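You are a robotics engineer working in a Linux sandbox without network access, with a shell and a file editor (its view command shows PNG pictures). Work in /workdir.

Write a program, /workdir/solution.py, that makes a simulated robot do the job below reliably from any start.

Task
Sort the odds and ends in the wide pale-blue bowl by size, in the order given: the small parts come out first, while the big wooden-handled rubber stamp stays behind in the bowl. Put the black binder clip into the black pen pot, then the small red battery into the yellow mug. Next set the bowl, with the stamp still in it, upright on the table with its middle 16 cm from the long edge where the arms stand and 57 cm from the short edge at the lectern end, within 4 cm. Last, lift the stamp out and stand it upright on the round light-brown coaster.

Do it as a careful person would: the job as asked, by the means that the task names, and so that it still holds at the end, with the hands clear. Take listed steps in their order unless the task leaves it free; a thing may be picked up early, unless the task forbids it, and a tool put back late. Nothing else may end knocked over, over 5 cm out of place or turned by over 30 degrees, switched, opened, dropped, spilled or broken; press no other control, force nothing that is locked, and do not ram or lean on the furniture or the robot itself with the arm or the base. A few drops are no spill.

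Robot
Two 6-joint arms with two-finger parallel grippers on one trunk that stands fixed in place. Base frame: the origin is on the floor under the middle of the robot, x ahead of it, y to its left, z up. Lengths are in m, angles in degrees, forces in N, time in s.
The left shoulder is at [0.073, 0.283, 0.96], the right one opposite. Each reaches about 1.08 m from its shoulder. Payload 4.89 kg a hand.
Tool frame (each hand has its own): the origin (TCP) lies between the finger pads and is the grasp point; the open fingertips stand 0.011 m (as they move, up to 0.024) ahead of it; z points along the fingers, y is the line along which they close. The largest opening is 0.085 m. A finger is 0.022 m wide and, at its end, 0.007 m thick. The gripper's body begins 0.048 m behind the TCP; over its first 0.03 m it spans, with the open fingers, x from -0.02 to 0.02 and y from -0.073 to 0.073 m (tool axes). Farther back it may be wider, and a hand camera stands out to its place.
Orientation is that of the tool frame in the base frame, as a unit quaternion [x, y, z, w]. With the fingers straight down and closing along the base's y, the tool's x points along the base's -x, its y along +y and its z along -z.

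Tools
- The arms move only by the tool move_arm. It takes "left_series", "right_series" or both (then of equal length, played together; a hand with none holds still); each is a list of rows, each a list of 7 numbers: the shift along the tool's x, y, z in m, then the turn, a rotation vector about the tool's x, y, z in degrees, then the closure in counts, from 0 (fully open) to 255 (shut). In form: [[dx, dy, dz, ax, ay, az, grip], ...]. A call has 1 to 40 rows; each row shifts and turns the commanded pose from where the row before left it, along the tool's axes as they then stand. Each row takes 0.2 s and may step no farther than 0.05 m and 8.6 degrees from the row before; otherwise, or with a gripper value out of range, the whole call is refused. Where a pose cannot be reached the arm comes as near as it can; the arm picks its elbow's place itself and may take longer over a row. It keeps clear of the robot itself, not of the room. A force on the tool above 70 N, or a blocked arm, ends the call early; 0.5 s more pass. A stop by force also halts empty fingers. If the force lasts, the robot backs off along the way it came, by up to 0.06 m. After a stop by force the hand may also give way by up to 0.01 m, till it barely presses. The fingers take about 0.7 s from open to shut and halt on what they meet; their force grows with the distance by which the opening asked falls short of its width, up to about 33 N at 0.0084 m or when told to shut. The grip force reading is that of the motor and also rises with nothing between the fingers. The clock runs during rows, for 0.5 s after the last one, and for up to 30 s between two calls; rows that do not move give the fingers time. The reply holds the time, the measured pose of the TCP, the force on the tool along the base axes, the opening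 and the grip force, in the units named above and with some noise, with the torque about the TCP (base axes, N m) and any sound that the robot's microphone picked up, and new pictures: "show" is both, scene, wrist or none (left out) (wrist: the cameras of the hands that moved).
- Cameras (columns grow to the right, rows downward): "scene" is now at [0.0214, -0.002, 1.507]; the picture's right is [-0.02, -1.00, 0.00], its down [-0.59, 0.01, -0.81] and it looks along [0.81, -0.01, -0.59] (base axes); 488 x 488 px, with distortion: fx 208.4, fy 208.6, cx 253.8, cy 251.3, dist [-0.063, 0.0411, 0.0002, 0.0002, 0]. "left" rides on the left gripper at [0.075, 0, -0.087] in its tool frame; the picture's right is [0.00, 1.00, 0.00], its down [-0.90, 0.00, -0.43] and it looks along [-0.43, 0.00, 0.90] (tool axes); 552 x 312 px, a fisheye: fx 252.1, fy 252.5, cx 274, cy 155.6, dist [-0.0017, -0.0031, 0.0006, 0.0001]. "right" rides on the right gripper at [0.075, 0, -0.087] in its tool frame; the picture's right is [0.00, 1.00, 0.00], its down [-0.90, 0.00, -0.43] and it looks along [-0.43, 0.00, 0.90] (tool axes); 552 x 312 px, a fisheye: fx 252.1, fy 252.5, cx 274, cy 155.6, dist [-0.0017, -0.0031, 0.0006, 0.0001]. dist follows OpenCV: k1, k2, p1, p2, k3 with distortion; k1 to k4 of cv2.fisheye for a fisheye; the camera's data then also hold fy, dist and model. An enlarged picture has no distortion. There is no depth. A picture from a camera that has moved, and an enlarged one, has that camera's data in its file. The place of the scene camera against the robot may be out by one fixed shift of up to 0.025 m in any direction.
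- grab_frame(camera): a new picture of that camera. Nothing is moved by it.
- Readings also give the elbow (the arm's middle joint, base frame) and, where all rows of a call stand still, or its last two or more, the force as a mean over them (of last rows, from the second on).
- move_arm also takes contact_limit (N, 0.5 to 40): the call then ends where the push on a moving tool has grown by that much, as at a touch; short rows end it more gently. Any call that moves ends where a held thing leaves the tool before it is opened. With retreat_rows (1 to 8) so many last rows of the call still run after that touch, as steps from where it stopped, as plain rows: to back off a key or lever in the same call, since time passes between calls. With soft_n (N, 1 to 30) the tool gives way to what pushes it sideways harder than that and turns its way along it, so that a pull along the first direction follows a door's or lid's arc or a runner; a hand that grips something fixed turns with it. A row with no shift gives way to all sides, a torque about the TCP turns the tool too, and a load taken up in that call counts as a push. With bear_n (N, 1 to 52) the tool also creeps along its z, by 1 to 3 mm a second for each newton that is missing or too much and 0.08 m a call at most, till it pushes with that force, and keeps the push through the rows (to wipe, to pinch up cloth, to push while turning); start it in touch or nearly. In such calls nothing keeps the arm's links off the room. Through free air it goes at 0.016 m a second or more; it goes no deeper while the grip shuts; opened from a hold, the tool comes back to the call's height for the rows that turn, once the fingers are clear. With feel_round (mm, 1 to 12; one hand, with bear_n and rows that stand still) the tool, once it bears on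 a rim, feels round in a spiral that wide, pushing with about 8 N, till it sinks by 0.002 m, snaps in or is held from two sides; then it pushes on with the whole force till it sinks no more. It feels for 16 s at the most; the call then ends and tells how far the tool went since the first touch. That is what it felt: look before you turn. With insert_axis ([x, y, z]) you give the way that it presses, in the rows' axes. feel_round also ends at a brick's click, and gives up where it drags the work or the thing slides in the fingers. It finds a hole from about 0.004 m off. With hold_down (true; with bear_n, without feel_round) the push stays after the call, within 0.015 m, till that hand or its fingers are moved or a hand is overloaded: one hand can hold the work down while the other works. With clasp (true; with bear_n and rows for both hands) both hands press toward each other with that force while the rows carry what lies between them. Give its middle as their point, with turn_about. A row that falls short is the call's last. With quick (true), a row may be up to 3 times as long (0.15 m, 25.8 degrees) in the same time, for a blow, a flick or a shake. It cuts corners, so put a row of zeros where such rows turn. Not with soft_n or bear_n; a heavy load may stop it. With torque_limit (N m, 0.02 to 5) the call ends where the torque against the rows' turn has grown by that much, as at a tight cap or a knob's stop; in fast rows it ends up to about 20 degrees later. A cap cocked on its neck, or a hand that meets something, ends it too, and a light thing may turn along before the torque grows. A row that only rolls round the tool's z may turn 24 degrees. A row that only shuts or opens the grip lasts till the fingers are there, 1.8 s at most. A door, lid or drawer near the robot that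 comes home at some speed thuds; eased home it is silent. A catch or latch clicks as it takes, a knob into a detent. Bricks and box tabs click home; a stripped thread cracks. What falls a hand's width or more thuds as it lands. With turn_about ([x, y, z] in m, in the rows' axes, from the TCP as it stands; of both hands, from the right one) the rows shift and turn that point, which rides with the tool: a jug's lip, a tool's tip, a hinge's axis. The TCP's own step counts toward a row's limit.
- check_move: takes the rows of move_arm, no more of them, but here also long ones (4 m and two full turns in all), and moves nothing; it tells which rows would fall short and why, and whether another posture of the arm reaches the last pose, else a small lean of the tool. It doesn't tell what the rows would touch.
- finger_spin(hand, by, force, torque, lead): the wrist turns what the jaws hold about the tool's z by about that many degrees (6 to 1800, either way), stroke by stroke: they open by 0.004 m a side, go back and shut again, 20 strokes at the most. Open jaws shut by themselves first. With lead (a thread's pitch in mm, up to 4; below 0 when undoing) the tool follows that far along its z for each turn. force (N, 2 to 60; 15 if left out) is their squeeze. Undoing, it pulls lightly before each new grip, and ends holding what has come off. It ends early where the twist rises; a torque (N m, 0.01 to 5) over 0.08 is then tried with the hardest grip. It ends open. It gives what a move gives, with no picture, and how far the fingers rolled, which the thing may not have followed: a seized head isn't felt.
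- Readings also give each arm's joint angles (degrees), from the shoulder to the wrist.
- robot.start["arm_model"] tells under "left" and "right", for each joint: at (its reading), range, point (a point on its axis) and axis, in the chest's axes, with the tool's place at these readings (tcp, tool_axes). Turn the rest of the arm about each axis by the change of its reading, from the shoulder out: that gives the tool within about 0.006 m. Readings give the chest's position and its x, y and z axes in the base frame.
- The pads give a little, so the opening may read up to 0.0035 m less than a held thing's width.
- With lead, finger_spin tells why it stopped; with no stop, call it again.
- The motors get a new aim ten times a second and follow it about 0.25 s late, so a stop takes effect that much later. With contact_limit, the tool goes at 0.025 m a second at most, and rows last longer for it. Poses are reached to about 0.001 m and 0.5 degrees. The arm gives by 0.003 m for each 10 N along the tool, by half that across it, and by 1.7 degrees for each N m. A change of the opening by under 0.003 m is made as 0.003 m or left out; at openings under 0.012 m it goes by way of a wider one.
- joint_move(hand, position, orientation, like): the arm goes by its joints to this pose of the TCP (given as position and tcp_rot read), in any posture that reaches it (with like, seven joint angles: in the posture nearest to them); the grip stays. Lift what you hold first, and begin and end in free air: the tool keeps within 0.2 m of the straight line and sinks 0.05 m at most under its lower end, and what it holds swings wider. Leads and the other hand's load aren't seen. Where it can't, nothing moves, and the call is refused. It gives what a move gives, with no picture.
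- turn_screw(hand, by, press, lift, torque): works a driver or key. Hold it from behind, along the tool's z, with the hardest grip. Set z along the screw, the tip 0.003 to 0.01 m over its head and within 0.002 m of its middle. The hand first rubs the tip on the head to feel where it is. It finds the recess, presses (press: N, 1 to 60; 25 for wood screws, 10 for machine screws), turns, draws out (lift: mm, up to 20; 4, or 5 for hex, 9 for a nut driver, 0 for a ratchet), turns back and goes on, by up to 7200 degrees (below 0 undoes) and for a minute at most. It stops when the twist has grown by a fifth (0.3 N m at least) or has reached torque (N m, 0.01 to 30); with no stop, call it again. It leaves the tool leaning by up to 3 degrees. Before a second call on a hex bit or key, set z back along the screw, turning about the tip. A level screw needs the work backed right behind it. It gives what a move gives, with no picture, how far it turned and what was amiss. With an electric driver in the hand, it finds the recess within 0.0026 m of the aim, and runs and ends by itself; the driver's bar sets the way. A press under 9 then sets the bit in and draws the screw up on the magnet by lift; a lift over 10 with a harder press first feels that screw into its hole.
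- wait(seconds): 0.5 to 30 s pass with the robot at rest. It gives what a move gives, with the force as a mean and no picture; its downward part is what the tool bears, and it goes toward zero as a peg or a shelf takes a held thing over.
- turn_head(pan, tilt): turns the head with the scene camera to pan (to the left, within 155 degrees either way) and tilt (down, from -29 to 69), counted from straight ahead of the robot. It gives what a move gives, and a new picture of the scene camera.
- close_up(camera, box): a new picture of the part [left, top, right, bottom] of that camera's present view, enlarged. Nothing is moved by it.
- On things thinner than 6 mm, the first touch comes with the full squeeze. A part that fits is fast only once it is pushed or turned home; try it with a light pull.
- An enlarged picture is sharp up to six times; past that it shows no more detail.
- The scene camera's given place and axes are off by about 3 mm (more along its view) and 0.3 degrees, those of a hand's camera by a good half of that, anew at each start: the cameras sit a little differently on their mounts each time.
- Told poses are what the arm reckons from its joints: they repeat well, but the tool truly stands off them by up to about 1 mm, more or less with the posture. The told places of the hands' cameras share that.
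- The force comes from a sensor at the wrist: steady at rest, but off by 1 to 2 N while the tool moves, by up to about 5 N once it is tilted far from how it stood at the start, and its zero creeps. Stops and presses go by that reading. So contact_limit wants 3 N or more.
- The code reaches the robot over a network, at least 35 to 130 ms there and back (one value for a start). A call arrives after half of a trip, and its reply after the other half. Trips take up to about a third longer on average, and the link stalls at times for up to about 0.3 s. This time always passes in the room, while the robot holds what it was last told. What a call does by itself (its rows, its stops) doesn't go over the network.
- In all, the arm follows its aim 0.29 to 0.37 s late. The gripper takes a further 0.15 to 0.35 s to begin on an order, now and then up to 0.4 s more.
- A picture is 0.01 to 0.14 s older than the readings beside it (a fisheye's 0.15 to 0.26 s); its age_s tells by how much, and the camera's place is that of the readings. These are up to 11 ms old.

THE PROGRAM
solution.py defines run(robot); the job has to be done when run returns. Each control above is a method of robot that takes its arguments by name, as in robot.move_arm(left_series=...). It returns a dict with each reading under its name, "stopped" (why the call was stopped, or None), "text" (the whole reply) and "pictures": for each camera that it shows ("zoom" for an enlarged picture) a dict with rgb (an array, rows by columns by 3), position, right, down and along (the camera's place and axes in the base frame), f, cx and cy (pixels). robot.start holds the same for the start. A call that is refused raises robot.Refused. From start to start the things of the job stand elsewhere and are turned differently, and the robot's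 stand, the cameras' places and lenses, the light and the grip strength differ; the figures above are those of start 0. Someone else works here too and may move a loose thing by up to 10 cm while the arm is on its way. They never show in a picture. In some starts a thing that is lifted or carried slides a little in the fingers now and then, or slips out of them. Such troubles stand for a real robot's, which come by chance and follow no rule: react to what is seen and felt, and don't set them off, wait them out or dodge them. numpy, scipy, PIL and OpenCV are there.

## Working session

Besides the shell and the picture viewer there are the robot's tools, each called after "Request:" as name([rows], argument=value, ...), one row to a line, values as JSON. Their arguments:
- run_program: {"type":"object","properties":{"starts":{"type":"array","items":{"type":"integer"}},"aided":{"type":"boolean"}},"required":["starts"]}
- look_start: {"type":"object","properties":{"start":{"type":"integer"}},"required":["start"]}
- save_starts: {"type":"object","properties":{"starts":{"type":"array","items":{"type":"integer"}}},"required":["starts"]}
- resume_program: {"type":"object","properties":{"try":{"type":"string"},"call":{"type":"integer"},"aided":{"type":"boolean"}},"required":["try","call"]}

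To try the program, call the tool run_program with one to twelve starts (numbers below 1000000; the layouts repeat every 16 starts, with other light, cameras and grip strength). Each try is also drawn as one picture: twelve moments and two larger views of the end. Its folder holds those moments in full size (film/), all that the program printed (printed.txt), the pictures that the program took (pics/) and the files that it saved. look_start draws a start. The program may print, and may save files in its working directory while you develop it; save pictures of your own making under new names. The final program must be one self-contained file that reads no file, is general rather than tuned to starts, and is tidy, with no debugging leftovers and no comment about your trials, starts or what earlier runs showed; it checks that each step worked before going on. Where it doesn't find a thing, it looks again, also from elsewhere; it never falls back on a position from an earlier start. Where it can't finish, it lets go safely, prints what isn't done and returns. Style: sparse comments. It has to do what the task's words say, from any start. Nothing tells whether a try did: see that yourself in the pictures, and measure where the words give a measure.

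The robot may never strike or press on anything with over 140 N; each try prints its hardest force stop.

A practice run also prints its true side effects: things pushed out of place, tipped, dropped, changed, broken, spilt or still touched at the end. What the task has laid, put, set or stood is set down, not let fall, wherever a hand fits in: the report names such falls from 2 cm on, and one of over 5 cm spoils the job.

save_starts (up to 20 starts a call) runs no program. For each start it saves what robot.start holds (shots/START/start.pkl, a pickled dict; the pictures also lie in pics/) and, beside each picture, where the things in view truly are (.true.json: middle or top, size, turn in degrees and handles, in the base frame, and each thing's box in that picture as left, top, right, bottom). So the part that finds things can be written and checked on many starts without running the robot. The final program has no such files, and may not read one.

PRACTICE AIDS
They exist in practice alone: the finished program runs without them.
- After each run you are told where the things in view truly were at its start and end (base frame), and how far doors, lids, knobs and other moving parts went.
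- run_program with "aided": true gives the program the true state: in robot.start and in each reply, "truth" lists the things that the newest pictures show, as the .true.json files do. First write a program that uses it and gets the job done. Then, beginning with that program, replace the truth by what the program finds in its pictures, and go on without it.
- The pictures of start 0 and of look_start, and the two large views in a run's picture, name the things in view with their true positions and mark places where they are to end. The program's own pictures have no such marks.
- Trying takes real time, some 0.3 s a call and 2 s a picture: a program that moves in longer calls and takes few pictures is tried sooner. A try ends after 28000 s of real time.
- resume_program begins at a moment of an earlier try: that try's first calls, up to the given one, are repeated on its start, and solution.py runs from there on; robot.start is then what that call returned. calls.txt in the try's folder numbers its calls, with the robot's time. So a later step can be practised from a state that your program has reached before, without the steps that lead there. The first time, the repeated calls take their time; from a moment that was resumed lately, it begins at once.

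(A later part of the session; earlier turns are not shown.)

```bash
cd /workdir; ls; cat build.sh; wc -l src/*
```

```text
base0.py
build.sh
cstat.py
data.py
ed.py
ev.py
gv.py
lay.py
mkset.py
mont.py
ov.py
pics
reg.py
runs
rz.py
sets
shots
show.py
sm.py
solution.py
src
start0
t1.py
t10.py
t11.py
t12.py
t13.py
t14.py
t15.py
t16.py
t17.py
t18.py
t18mod.py
t18s.py
t19.py
t2.py
t20.py
t21.py
t22.py
t23.py
t24.py
t25.py
t26.py
t27.py
t28.py
t28s.py
t29.py
t3.py
t30.py
t31.py
t32.py
t4.py
t5.py
t6.py
t7.py
t8.py
t9.py
tplan.py
tune.py
v
vis.py
yz.py
#!/bin/bash
cd /workdir; out=solution.py; : > $out; first=1
for f in a_head b_geom c_vision c_match d_plan e_arms e_eyes e_scout f_job "$@"; do
  [ -z "$first" ] && printf '\n\n' >> $out; first=; cat src/$f.py >> $out; done
python -c "import ast;ast.parse(open('solution.py').read())"; wc -l $out
   43 src/a_head.py
  209 src/b_geom.py
  195 src/c_match.py
  180 src/c_vision.py
  342 src/d_plan.py
   25 src/dev_drop.py
   34 src/dev_exp.py
   28 src/dev_fault.py
   89 src/dev_log.py
   86 src/e_arms.py
   46 src/e_eyes.py
  219 src/e_scout.py
  311 src/f_job.py
  114 src/stage1.py
 1921 total
```

```bash
cd /workdir; cat src/a_head.py src/b_geom.py src/c_vision.py
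```

```text
"""Sort the odds and ends in the bowl: clip to the pen pot, battery to the mug,
bowl to its place on the table, stamp upright on the coaster."""
import copy
import itertools
from collections import namedtuple
from functools import cached_property

import cv2
import numpy as np
from scipy.spatial.transform import Rotation

MM = 0.001
TABLE_Z, TABLE_DEPTH = 0.75, 0.72
FROM_LONG_EDGE, FROM_SHORT_EDGE = 0.16, 0.57
X, Y, Z = np.eye(3)
DOWN = np.diag([-1.0, 1.0, -1.0])
SIDE = {"left": 1, "right": -1}
SHUT, WIDE_OPEN = 255, 0.0853
PARKING = np.array([0.42, 0.5, 1.1])
UPRIGHT = np.eye(3)
TARGET = {"clip": "pot", "battery": "mug", "bowl": "table", "stamp": "coaster"}

Pose = namedtuple("Pose", "p R")
Round = namedtuple("Round", "radius height inner foot floor")
ROUND = {
    "bowl": Round(0.0855, 0.064, 0.081, 0.068, 0.004),
    "pot": Round(0.041, 0.098, 0.037, 0.041, 0.004),
    "mug": Round(0.039, 0.095, 0.0345, 0.039, 0.007),
    "coaster": Round(0.050, 0.006, 0.0, 0.050, 0.006),
    "tall glass": Round(0.055, 0.160, 0.025, 0.055, 0.0),  # the glasses with a margin, as they are only to be avoided
    "glass": Round(0.055, 0.130, 0.025, 0.055, 0.0),
}
# Rounded boxes (middle, half size of the core, radius) in mm, in each thing's own frame.
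SOLID = {
    "clip": [((0, -7.5, 0), (14, 1, 6.2), 2), ((0, 2, 0), (14, 6, 4), 2), ((0, 25, 0), (5, 13, 0), 2)],
    "battery": [((0, 0, 0), (0, 19, 0), 7.2)],
    "stamp": [((0, 0, 8.5), (28, 12, 5.5), 3), ((0, 0, 30), (0, 0, 12), 8),
              ((0, 0, 47), (0, 0, 0), 11.5), ((0, 0, 61), (0, 0, 2), 15)],
}
HANDLE = (57, 0, 52), (11, 3, 24), 8  # the mug's
KNOB = np.array([0, 0, 0.062])
# The stamp's block: closing axis, width, and where (x, y, z in mm) the pads may take it.
BLOCK_FACES = [(0, 0.062, [0], [-4, 4], [9, 15]), (1, 0.030, [-19, 0, 19], [0], [9, 15]), (2, 0.017, [-22, 22], [-3, 3], [8.5])]
# ---------------------------------------------------------------- geometry

def norm(v):
    return np.linalg.norm(v, axis=-1)


def unit(v):
    return v / np.maximum(norm(v), 1e-9)[..., None]


def dot(a, b):
    return (a * b).sum(-1)


def turn(axis, degrees):
    return Rotation.from_rotvec(np.radians(degrees)[..., None] * axis).as_matrix()


def heading(degrees):
    a = np.radians(degrees)
    return np.stack([np.cos(a), np.sin(a), 0 * a], -1)


def angle(a, b):
    return np.degrees(np.arccos(np.clip(dot(unit(a), unit(b)), -1, 1)))


def grid(*values):
    return [g.ravel().astype(float) for g in np.meshgrid(*values, indexing="ij")]


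def frame(z, y):
    z = unit(z)
    y = unit(y - z * dot(y, z)[..., None])
    return np.stack([np.cross(y, z), y, z], -1)


def swing(a, b):
    return turn(unit(np.cross(a, b)), angle(a, b))


def leaning(lean, toward):
    """Direction of the fingers when the hand leans back toward that heading."""
    a = np.radians(lean)[..., None]
    return -np.sin(a) * heading(toward) - np.cos(a) * Z


def apply(pose, points):
    return pose.p[..., None, :] + points @ np.swapaxes(pose.R, -1, -2)


def compose(a, b):
    return Pose(a.p + (a.R @ b.p[..., None])[..., 0], a.R @ b.R)


def inverse(a):
    back = np.swapaxes(a.R, -1, -2)
    return Pose(-(back @ a.p[..., None])[..., 0], back)


def shifted(pose, by):
    return Pose(pose.p + by, pose.R)


def pick_out(poses, i):
    return Pose(poses.p[i], poses.R[i])


def on_table(xy, height=0.0):
    return np.array([xy[0], xy[1], TABLE_Z + height])


def balls_of(boxes):
    balls = []
    for middle, half, radius in boxes:
        axes = [np.linspace(-h, h, 1 + int(np.ceil(2 * h / max(6, radius)))) for h in half]
        balls += [[*np.add(middle, c), radius] for c in itertools.product(*axes)]
    return np.array(balls) * MM


def ring(radius, z, n):
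    return radius * heading(np.arange(n) * 360 / n) + z * Z


def thing_balls(name):
    if name in SOLID:
        return balls_of(SOLID[name])
    shape = ROUND[name]
    rings = [ring(shape.foot + (shape.radius - shape.foot) * k - 0.003, 0.003 + k * (shape.height - 0.006), 32)
             for k in (0, 0.5, 1)]
    return np.column_stack([np.vstack(rings), np.full(96, 0.003)])


def link_angle(gap):
    return np.arccos((gap / 2 / MM - 5.6) / 57.5)


def tip_depth(gap):
    return (57.5 * np.sin(link_angle(gap)) - 33) * MM


def hand_balls(gap):
    """The gripper with its linkage and camera as balls (x, y, z, radius) in the tool frame."""
    g, tip, a = gap / 2 / MM, tip_depth(gap) / MM, link_angle(gap) - np.radians(57.3)
    knuckle = np.array([30.6 + 31.8 * np.cos(a), -83.5 + 31.8 * np.sin(a)])
    joint, heel = np.array([g + 7.6, tip - 44.5]), np.array([g + 25.6, tip - 51])
    boxes = [((0, g + 3.5, tip - 18.7), (7.5, 0, 15.2), 3.5), ((0, g + 10, tip - 25), (4, 0, 15), 3.5)]
    for start, end, n, half in ((heel, knuckle, 8, 7), (joint, heel, 3, 7), (joint, (13.2, -77.5), 8, 12)):
        boxes += [((0, *c), (half if k else 7, 0, 0), 6.1) for k, c in enumerate(np.linspace(start, end, n))]
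    finger = balls_of(boxes)
    body = balls_of([((0, 0, -64), (0, 14, 0), 16), ((0, 0, -85), (0, 40, 0), 16), ((0, 0, -165), (0, 0, 28), 40),
                     ((-44, 0, -104), (0, 7, 9), 13), ((82, 0, -102), (0, 4, 0), 24), ((55, 0, -117), (8, 0, 0), 14)])
    return np.vstack([finger, finger * [1, -1, 1, 1], body])


def placed(pose, balls):
    return np.column_stack([apply(pose, balls[:, :3]), balls[:, 3]])


def with_load(gap, name, held):
    return np.vstack([hand_balls(gap), placed(held, thing_balls(name))])


def lowest(pose, balls):
    return (apply(pose, balls[:, :3])[..., 2] - balls[:, 3]).min(-1)


def box_distance(points, middle, half, radius):
    return (norm(np.maximum(np.abs(points / MM - middle) - half, 0)) - radius) * MM


def distance_to(name, pose, points):
    local = (points - pose.p) @ pose.R
    if name in SOLID:
        return np.min([box_distance(local, *box) for box in SOLID[name]], 0)
    shape = ROUND[name]
    r, z = norm(local[..., :2]), local[..., 2]
    if name == "coaster":
        return np.hypot(np.maximum(r - shape.radius, 0), np.maximum(z - shape.height, 0))
    half = (shape.radius - shape.inner) / 2
    out, up = shape.radius - shape.foot, shape.height - half
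    r = r - (shape.foot - half)
    k = np.clip((r * out + z * up) / (out * out + up * up), 0, 1)
    wall = np.hypot(r - k * out, z - k * up) - half
    return np.minimum(wall, box_distance(local, *HANDLE)) if name == "mug" else wall


def clearance(poses, balls, things):
    points = apply(poses, balls[:, :3])
    gaps = np.full(points.shape[:-1], 0.1)
    radii = np.broadcast_to(balls[:, 3], gaps.shape)
    for name, pose in things.items():
        near = norm(points - pose.p) < 0.17
        gaps[near] = np.minimum(gaps[near], distance_to(name, pose, points[near]) - radii[near])
    return gaps.min(-1)


Posture = namedtuple("Posture", "slack roll wrist")


def posture(hand, poses):
    """Reach to spare (m; below zero out of reach), the last joint's angle and points on the wrist's housings."""
    side = SIDE[hand]
    base = np.array([0.06, 0.42 * side, 0.96])
    x, z = poses.R[..., 0], poses.R[..., 2]
    centre = poses.p - 0.242 * z
    d = centre - base
    azimuth = np.degrees(np.arctan2(d[..., 1], d[..., 0]) + side * np.arcsin(0.134 / np.maximum(norm(d[..., :2]), 0.2)))
    across = heading(azimuth + 90)
    link = unit(np.cross(z, across))
    inner = centre - 0.1 * link
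    outer = inner + side * 0.134 * across
    stretch = norm(outer - base)
    roll = np.degrees(np.arctan2(dot(np.cross(-link, x), z), dot(-link, x)))
    slack = np.min([0.812 - stretch, stretch - 0.25, (168 - np.abs(roll)) * MM,
                    (62 - np.abs(angle(z, across) - 90)) * MM], 0)
    wrist = np.stack([centre, inner, (inner + outer) / 2, outer, inner - 0.02 * link, poses.p - 0.19 * z], -2)
    return Posture(slack, roll, wrist)


def wrist_height(hand, poses):
    return posture(hand, poses).wrist[..., 2].min(-1) - 0.055 - TABLE_Z


def wrist_clearance(hand, poses, things):
    points = posture(hand, poses).wrist
    gaps = [distance_to(name, pose, points).min(-1) - 0.055 for name, pose in things.items()]
    return np.min(gaps + [wrist_height(hand, poses)], 0)


def between(hand, a, b, steps):
    """Poses on the way from a to b; the hand rolls the way that its last joint allows."""
    k = np.asarray(steps, float)[:, None]
    p, z = a.p + k * (b.p - a.p), unit(a.R[:, 2] + k * (b.R[:, 2] - a.R[:, 2]))
    R = swing(a.R[:, 2], z) @ a.R
    carried = swing(a.R[:, 2], b.R[:, 2]) @ a.R
    twist = np.degrees(np.arctan2(carried[:, 1] @ b.R[:, 0], carried[:, 0] @ b.R[:, 0]))
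    twist += 360 * np.round((posture(hand, b).roll - posture(hand, a).roll - twist) / 360)
    return Pose(p, R @ turn(Z, k[:, 0] * twist))


def route(hand, corners, step=0.01, degrees=4.0):
    parts = []
    for a, b in zip(corners, corners[1:]):
        probe = between(hand, a, b, np.linspace(0, 1, 25)).R
        swept = np.degrees(Rotation.from_matrix(np.swapaxes(probe[:-1], 1, 2) @ probe[1:]).magnitude().max()) * 24
        n = int(np.ceil(max(norm(b.p - a.p) / step, swept / degrees, 1)))
        parts.append(between(hand, a, b, np.arange(1, n + 1) / n))
    return Pose(np.vstack([w.p for w in parts]), np.vstack([w.R for w in parts]))
# ---------------------------------------------------------------- pictures

def ramp(x, zero, one):
    return np.clip((x - zero) / (one - zero), 0, 1)


def speckle(rgb):
    """Fine texture, as of cork; the medians leave out edges."""
    blue = cv2.GaussianBlur(rgb[..., 2], (0, 0), 1.0).astype(np.uint8)
    plain = cv2.medianBlur(blue, 9)
    return cv2.blur(cv2.medianBlur(cv2.absdiff(blue, plain), 9).astype(np.float32), (5, 5)) / (plain + np.float32(20))


def colour_maps(rgb):
    r, g, b = np.moveaxis(cv2.GaussianBlur(rgb, (0, 0), 1.2) + 4, -1, 0)
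    light, redness, warmth = (r + g + b) / 3, np.log(r / g), np.log(g / b)
    tan = ramp(g - b, 12, 26)
    cork = tan * ramp(warmth, 0.95, 0.65) * ramp(redness, 0.55, 0.35)
    dark = ramp(light, 175, 110) * ramp(redness, 0.3, 0.13)
    return {"floor": tan, "top": 1 - tan, "cork": cork, "wood": cork * ramp(speckle(rgb), 0.026, 0.013),
            "red": ramp(redness, 0.35, 0.65) * ramp(r, 45, 75),
            "yellow": ramp(warmth, 0.45, 0.8) * ramp(redness, 0.5, 0.3) * ramp(g, 35, 60),
            "blue": ramp(light, 60, 110) * ramp(r - b, 26, 2),
            "pale": ramp(light, 85, 135) * ramp(r - b, 50, 26),
            "dark": dark, "black": dark * (0.6 + 0.4 * ramp(light, 105, 70))}


def edge_map(rgb):
    """Thin edges as vectors at twice their angle, so that clutter cancels when it is blurred."""
    image = np.log(cv2.GaussianBlur(rgb, (0, 0), 1.2) + 25)
    dx, dy = cv2.Sobel(image, -1, 1, 0, scale=1 / 8), cv2.Sobel(image, -1, 0, 1, scale=1 / 8)
    cos, sin = (dx * dx - dy * dy).mean(-1), (2 * dx * dy).mean(-1)
    power = np.hypot(cos, sin) + 1e-12
    normal = np.arctan2(sin, cos) / 2
    nx, ny = np.cos(normal), np.sin(normal)
    v, u = np.indices(power.shape, np.float32)
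    crest = np.all([power >= cv2.remap(power, u + k * nx, v + k * ny, cv2.INTER_LINEAR) for k in (-1, 1)], 0)
    weight = crest * np.tanh(np.maximum(np.sqrt(power) - 0.003, 0) / 0.025) / np.maximum(np.abs(nx), np.abs(ny))
    return np.dstack([cos, sin]) * (-weight / power)[..., None]


class Picture:
    """An enlarged, and so undistorted, picture."""

    def __init__(self, data):
        self.position, self.f = np.array(data["position"], float), data["f"]
        self.lens = np.array([[self.f, 0, data["cx"]], [0, self.f, data["cy"]], [0, 0, 1]]) @ np.array(
            [data["right"], data["down"], data["along"]])
        self.hand = self.tool = None
        self.rgb = data["rgb"].astype(np.float32)
        self.colours, self.edges, self.blurred = colour_maps(self.rgb), edge_map(self.rgb), {}
        self.free = np.ones(self.rgb.shape[:2], np.float32)

    def project(self, points):
        h = ((points - self.position) @ self.lens.T).astype(np.float32)
        return h[..., :2] / np.maximum(h[..., 2:], 0.01)

    def shows(self, points):
        pixels = self.project(points)
        return ((pixels > 0) & (pixels < self.free.shape[::-1])).all(-1)

    def limited(self, free):
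        other = copy.copy(self)
        other.free, other.blurred = self.free * free, {}
        return other

    def masked(self, points, keep=False):
        """A copy in which what lies within the outline of these points is left out, or is all that is kept."""
        inside = np.zeros_like(self.free)
        cv2.fillConvexPoly(inside, cv2.convexHull(np.clip(self.project(points), -9999, 9999).astype(np.int32)), 1)
        return self.limited(inside if keep else 1 - inside)

    def behind(self, balls, margin=0.0):
        """A copy in which what these balls hide is left out."""
        free = np.ones_like(self.free)
        for ball in balls:
            u, v, depth = self.lens @ (ball[:3] - self.position)
            if depth > 0.02:
                radius = self.f * (ball[3] + margin) * norm(ball[:3] - self.position) / depth ** 2
                cv2.circle(free, (int(u / depth), int(v / depth)), int(radius), 0, -1)
        return self.limited(free)

    def sample(self, kind, sigma, u, v):
        """Values of the blurred edges or of a colour at these pixels, and how free the view is there."""
        sigma = 2 ** (round(2 * np.log2(np.clip(sigma, 1, 32))) / 2)
        if (kind, sigma) not in self.blurred:
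            if kind == "edges":
                field = cv2.GaussianBlur(self.edges * self.free[..., None], (0, 0), sigma) * np.float32(sigma * 2.5)
                field /= np.maximum(norm(field), 1)[..., None]
            else:
                field = cv2.GaussianBlur(self.colours[kind], (0, 0), sigma) * self.free
            self.blurred[kind, sigma] = np.dstack([field, self.free])
        return np.moveaxis(cv2.remap(self.blurred[kind, sigma], u, v, cv2.INTER_LINEAR), -1, 0)


# ---------------------------------------------------------------- what the things look like

Lines = namedtuple("Lines", "at along left right kind")
Patch = namedtuple("Patch", "colour at normal")
Looks = namedtuple("Looks", "lines patches")
SMOOTH, RIDGE, GROOVE, WIRE = range(4)


def strokes(starts, ends, left, right, kinds, step):
    counts = np.round(norm(ends - starts) / step + 0.3).astype(int)
    i = np.repeat(np.arange(len(counts)), counts)
    k = (np.arange(len(i)) - (np.cumsum(counts) - counts)[i] + 0.5) / counts[i]
    return Lines(starts[i] + k[:, None] * (ends - starts)[i], unit(ends - starts)[i], left[i], right[i], kinds[i])


def loft(section, profile, colours, step, axes=np.eye(3)):
    """A solid of scaled copies of the section, at the (scale, height) steps of the profile; all in mm."""
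    section = np.array(section, float)
    rings = np.array([np.column_stack([section * scale, np.full(len(section), z)]) for scale, z in profile]) @ axes * MM
    ahead = np.roll(rings, -1, 1)
    normal = unit(np.cross(unit(ahead[1:] - rings[:-1]), unit(rings[1:] - ahead[:-1])))
    middle = (rings[1:] + rings[:-1] + ahead[1:] + ahead[:-1]) / 4
    joins = [(rings[1:-1], ahead[1:-1], normal[:-1], normal[1:], middle[1:] - middle[:-1]),
             (rings[:-1], rings[1:], np.roll(normal, 1, 1), normal, middle - np.roll(middle, 1, 1))]
    starts, ends, left, right, across = (np.vstack([a.reshape(-1, 3) for a in both]) for both in zip(*joins))
    bend = angle(left, right)
    kinds = np.where(bend < 35, SMOOTH, np.where(dot(left, across) < 0, RIDGE, GROOVE))
    keep = (bend > 1) & ((kinds != SMOOTH) | (dot(left, across) < 0))
    patches = []
    for band, colour in enumerate(colours):
        if colour:
            low, high = (rings[band] + ahead[band]) / 2, (rings[band + 1] + ahead[band + 1]) / 2
            spots = strokes(low, high, normal[band], normal[band], np.zeros(len(low)), 2 * step * MM)
            patches.append(Patch(colour, spots.at, spots.left))
    return Looks(strokes(starts[keep], ends[keep], left[keep], right[keep], kinds[keep], step * MM), patches)


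def wire(points, step):
    p = np.array(points) * MM
    return Looks(strokes(p[:-1], p[1:], 0 * p, 0 * p, np.full(len(p), WIRE), step * MM), [])


def joined(*parts):
    patches = [patch for part in parts for patch in part.patches]
    merged = [Patch(colour, *(np.vstack(a) for a in zip(*(p[1:] for p in patches if p.colour == colour))))
              for colour in sorted({p.colour for p in patches})]
    return Looks(Lines(*(np.concatenate(a) for a in zip(*(part.lines for part in parts)))), merged)


def circle(n):
    return ring(1, 0, n)[:, :2]


LOOP = np.array([(11.4, 9.5, 0), (5.3, 14.5, 0), (6.3, 35.5, 0), (3, 39.3, 0)])  # one half of the clip's
EDGES = np.array([(0, -0.7, 0), (0, 0, 0), (0.5, 0, 0)])  # of the table, from its near corner at the lectern end


def table_corner():
    edges = wire(EDGES / MM, 8).lines
    inward, up = np.cross(edges.along, Z), np.tile(Z, (len(edges.at), 1))
    return Looks(edges, [Patch("top", edges.at + 0.012 * inward, up), Patch("floor", edges.at - 0.025 * inward, up)])


LOOKS = {
    "table": table_corner(),
    "bowl": joined(loft(circle(48), [(0, 0), (69, 0), (86, 63.5), (76.5, 33.75), (67, 4), (0, 4)],
                        [None, "blue", "blue"], 11)),
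    "pot": joined(loft(circle(32), [(38.4, 94), (38.4, 90), (40.7, 90), (40.7, 98), (38.4, 98), (38.4, 94)],
                       [None, None, "dark"], 8),
                  loft(circle(32), [(0, 0), (41, 0), (41, 10.5), (38.7, 10.5), (38.7, 4), (0, 4)],
                       [None, "dark", None, None, "dark"], 8)),
    "mug": joined(loft(circle(32), [(0, 0), (39, 0), (39.2, 95), (35.3, 95), (35.2, 75), (34.5, 6), (0, 6)],
                       [None, "yellow", None, "pale"], 8)),
    "coaster": joined(loft(circle(32), [(0, 0), (50, 0), (50, 6), (0, 6)], [None, None, "cork"], 10)),
    "glass": joined(loft(circle(32), [(0, 0), (29, 0), (31.5, 120), (0, 120)], [], 6)),
    "tall glass": joined(loft(circle(32), [(0, 0), (29, 0), (31.5, 150), (0, 150)], [], 6)),
    "stamp": joined(loft([(30.6, -14.6), (30.6, 14.6), (-30.6, 14.6), (-30.6, -14.6)],
                         [(0, 0), (0.93, 0), (1, 3.3), (1, 16.7), (0, 16.7)], ["red", "red", "wood", "wood"], 3),
                    loft(circle(16), [(8.9, 17), (7, 34), (15.5, 57), (14.7, 69), (5.5, 77), (0, 77)], ["wood"] * 5, 4)),
    "battery": joined(loft(circle(16), [(0, -24.5), (6.9, -24.5), (6.9, 13), (6.9, 23.3), (0, 23.3)],
                           [None, "red"], 2, np.array([Z, X, Y]))),
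    "clip": joined(loft([(-10.5, -8.1), (4.8, -6.5), (10, -0.7), (10, 0.7), (4.8, 6.5), (-10.5, 8.1)],
                        [(0, -15.8), (1, -15.8), (1, 15.8), (0, 15.8)], ["black"] * 3, 2, np.array([Y, Z, X])),
                   wire([*LOOP, *LOOP[::-1] * [-1, 1, 1]], 2)),
}
```

```bash
cd /workdir; cat src/c_match.py
```

```text
# ---------------------------------------------------------------- matching

Fit = namedtuple("Fit", "pose outline colour")
SLIDES, RESTS, FLOATS, FREE = np.array([[1, 1, 0, 0, 0, 0], [1, 1, 0, 0, 0, 1], [1, 1, 1, 0, 0, 0], [1] * 6])


def match(looks, pictures, poses, blur, stride=1):
    """How well outline and colours, each from 0 to 1, agree with the pictures at each of these poses."""
    lines = Lines(*(a[::stride] for a in looks.lines))
    sums = np.zeros((1 + len(looks.patches), 3, len(poses.p)))
    for picture in pictures:
        eye = ((picture.position - poses.p)[:, None] @ poses.R)[:, 0]
        lens = (picture.lens @ poses.R).astype(np.float32)
        origin = ((poses.p - picture.position) @ picture.lens.T).astype(np.float32)
        sigma = blur * picture.f / np.median(norm(eye))

        def facing(at, normal):
            return eye @ normal.T > dot(at, normal)

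        def imaged(vectors):
            return (lens.reshape(-1, 3) @ vectors.T.astype(np.float32)).reshape(len(lens), 3, -1).swapaxes(0, 1)

        def pixels(at):
            u, v, depth = imaged(at) + origin.T[..., None]
            depth = np.maximum(depth, 0.01)
            return u / depth, v / depth

        left, right = facing(lines.at, lines.left), facing(lines.at, lines.right)
        shown = np.choose(lines.kind, [left != right, left | right, left & right, True])
        some = shown.any(0)
        u, v = pixels(lines.at[some])
        du, dv, dz = imaged(lines.along[some])
        du, dv = du - u * dz, dv - v * dz
        length = np.hypot(du, dv) + 1e-3
        cos, sin, free = picture.sample("edges", sigma, u, v)
        weight = shown[:, some] * length / picture.f
        agree = (cos * (du * du - dv * dv) + sin * 2 * du * dv) / length ** 2
        sums[0] += (weight * agree * free).sum(1), (weight * free).sum(1), weight.sum(1)
        for total, patch in zip(sums[1:], looks.patches):
            at, normal = patch.at[::stride], patch.normal[::stride]
            weight = np.maximum(eye @ normal.T - dot(at, normal), 0) / norm(eye)[:, None]
            value, free = picture.sample(patch.colour, sigma / 2, *pixels(at))
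            total += (weight * value).sum(1), (weight * free).sum(1), weight.sum(1)
    outline = sums[0, 0] / np.maximum(sums[0, 1], 0.5 * sums[0, 2] + 1e-6)
    value, free, whole = sums[1:].sum(0)
    return Fit(poses, outline, value / np.maximum(free, 0.5 * whole + 1e-6))


def merit(fit):
    return fit.outline + fit.colour


def refine(looks, pictures, poses, step, freedom, finest=0.0004, possible=None):
    """Climbs from each of the poses, in steps that shrink with the blur; returns the best fit."""
    random, at = np.random.default_rng(0), looks.lines.at
    pivot = (at.min(0) + at.max(0)) / 2
    size, tries = norm(at - pivot).mean(), 10 * freedom.sum()
    while True:
        for reach in (0.7, 0.5, 0.35, 0.25)[:2 + freedom.sum() // 3]:
            n = len(poses.p)
            moves = random.normal(size=(n, tries, 6)) * freedom * step * reach * random.uniform(0.2, 1.3, (n, tries, 1))
            moves[:, 0] = 0
            R = Rotation.from_rotvec(moves[..., 3:].reshape(-1, 3) / size).as_matrix().reshape(n, tries, 3, 3) @ poses.R[:, None]
            p = (poses.p + poses.R @ pivot)[:, None] + moves[..., :3] - R @ pivot
            tried = Pose(p.reshape(-1, 3), R.reshape(-1, 3, 3))
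            fits = match(looks, pictures, tried, 0.7 * step)
            score = merit(fits) + (possible(tried) if possible else 0)
            best = score.reshape(n, tries).argmax(1) + np.arange(n) * tries
            poses = pick_out(tried, best)
        best = best[np.argsort(-score[best])]
        if step <= finest:
            return Fit(pick_out(tried, best[0]), fits.outline[best[0]], fits.colour[best[0]])
        poses, step = pick_out(tried, best[:max(2, 2 * n // 3)]), max(step / 2, finest)


def search(looks, pictures, poses, step, freedom, keep=8, **options):
    """Refines the likeliest of many poses that lie about a step apart."""
    stride = 1 + 2 * (len(looks.lines.at) // 200)
    score = np.concatenate([merit(match(looks, pictures, pick_out(poses, slice(i, i + 2000)), 0.7 * step, stride))
                            for i in range(0, len(poses.p), 2000)])
    likely = pick_out(poses, np.argsort(-score)[:60 * keep])
    chosen, left = [], np.ones(len(likely.p), bool)
    while left.any() and len(chosen) < keep:
        i = left.argmax()
        chosen.append(i)
        left &= (norm(likely.p - likely.p[i]) > 2.5 * step) | (np.abs(likely.R - likely.R[i]).max((1, 2)) > 0.45)
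    return refine(looks, pictures, pick_out(likely, chosen), step, freedom, **options)


def spread(places, turns):
    return Pose(np.repeat(places, len(turns), 0), np.tile(turns, (len(places), 1, 1)))


def disc(middle, radius, step):
    x, y = grid(*[np.arange(-radius, radius + step / 2, step)] * 2)
    return middle + np.column_stack([x, y, 0 * x])[np.hypot(x, y) <= radius]


def single(pose):
    return Pose(pose.p[None], pose.R[None])


def resting(name):
    """The ways in which a small thing lies still on a level floor."""
    tips = {"clip": [(X, -7), (X, 90)], "battery": [(X, 0)], "stamp": [(X, 0), (X, 90), (Y, 105)]}[name]
    return np.array([turn(Z, yaw) @ turn(*tip) for tip in tips for yaw in range(0, 360, 15)])


def any_way(name):
    axis, spins = {"clip": (Y, range(0, 180, 30)), "battery": (Y, [0]), "stamp": (Z, range(0, 180, 30))}[name]
    rise, yaw, spin = grid(range(-20, 81, 20) if name != "battery" else range(-80, 81, 20), range(0, 360, 20), spins)
    return swing(axis + 1e-3, leaning(rise + 90, yaw)) @ turn(axis, spin)


def lying(name, places, turns, lift=0.0):
    """Poses with the thing's middle over the places and its lowest point on them."""
    balls = thing_balls(name)
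    middle = turns @ balls[:, :3].mean(0) * [1, 1, 0]
    offsets = (lift - lowest(Pose(0 * middle, turns), balls))[:, None] * Z - middle
    poses = spread(places, turns)
    return shifted(poses, np.tile(offsets, (len(places), 1)))


def middle_of(name, pose):
    return apply(pose, thing_balls(name)[:, :3]).mean(0)


LEAST = {"table": (0.35, 0.65), "bowl": (0.28, 0.55), "pot": (0.38, 0.5), "mug": (0.25, 0.55), "coaster": (0.3, 0.7),
         "tall glass": (0.45, 0), "glass": (0.45, 0), "clip": (0.36, 0.42), "battery": (0.3, 0.3), "stamp": (0.2, 0.65)}


def credible(name, fit, share=1.0):
    return fit is not None and fit.outline >= share * LEAST[name][0] and fit.colour >= share * LEAST[name][1]


def fit_round(name, picture, middle, radius, allowed):
    places = disc(on_table(middle), radius, 0.008)
    places = places[picture.shows(places + ROUND[name].height / 2 * Z) & allowed(places)]
    return search(LOOKS[name], [picture], spread(places, UPRIGHT[None]), 0.008, SLIDES, 12) if len(places) else None


def handle_turn(picture, at):
    """The mug's turn, by the narrow yellow strip of its handle as seen from above."""
    yaws = np.arange(0, 360, 3.0)
    spots = picture.project(at + 0.078 * Z + heading(yaws)[:, None] * np.array([[0.05], [0.056], [0.062]]))
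    yellow = picture.sample("yellow", 4, spots[..., 0], spots[..., 1])[0].mean(1)
    strip = sum(np.roll(yellow, k) for k in range(-3, 4))
    return turn(Z, yaws[np.argmax(strip - np.maximum(np.roll(strip, 7), np.roll(strip, -7)))])


def fit_table(pictures, middle):
    poses = spread(disc(middle, 0.3, 0.015), turn(Z, np.arange(-12, 12.1, 2.0)))
    return search(LOOKS["table"], pictures, poses, 0.015, RESTS, finest=0.001)


def floor_spots(things, middle, radius, step):
    spots = disc(middle, radius, step)
    return np.column_stack([spots[:, :2], floor_under(things, spots)])


def spots_like(name, picture, things, middle, radius, allowed):
    """Up to three places in the open that are worth a closer look."""
    for vessel in things.keys() & {"bowl", "pot", "mug"}:
        picture = picture.masked(apply(things[vessel], LOOKS[vessel].lines.at))
    places = floor_spots(things, middle, radius, 0.007)
    places = places[picture.shows(places) & allowed(places)]
    for _ in range(3):
        if len(places):
            fit = search(LOOKS[name], [picture], lying(name, places, resting(name)), 0.005, RESTS, 24)
            spot = on_table(middle_of(name, fit.pose))
            places = places[apart(places, spot) > 0.05]
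            if credible(name, fit, 0.75):
                yield spot


def fit_small(name, pictures, things, middle, radius):
    """The thing lying level on whatever is there, unless a leaning pose fits clearly better."""
    balls, solid = thing_balls(name), without(things, name, "clip", "battery")
    corners = balls[np.unique(np.argmax(balls[:, :3] @ np.array(grid(*[(-1, 1)] * 3)), 0))]

    def possible(poses, farthest=1.0):
        room = clearance(poses, corners, solid)
        return (room > -0.004) & (room < farthest) & (lowest(poses, corners) > TABLE_Z - 0.004)

    def best_of(places, turns, step, freedom, farthest=1.0):
        poses = lying(name, places, turns)
        keep = possible(poses, farthest)
        return search(LOOKS[name], pictures, pick_out(poses, keep) if keep.any() else poses, step, freedom, 12, possible=possible)

    level = best_of(floor_spots(things, middle, radius, 0.005), resting(name), 0.004, RESTS)
    near = floor_spots(things, middle_of(name, level.pose), 0.024, 0.008)
    fits = [best_of(np.vstack([near, near + 0.01 * Z]), any_way(name), 0.006, FREE)]
    if not credible(name, level, 1.3):
        fits.append(best_of(floor_spots(things, middle, radius, 0.008), any_way(name), 0.006, FREE, 0.004))
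    return max([level] + [fit for fit in fits if merit(fit) > merit(level) + 0.1 and fit.outline > level.outline], key=merit)
```

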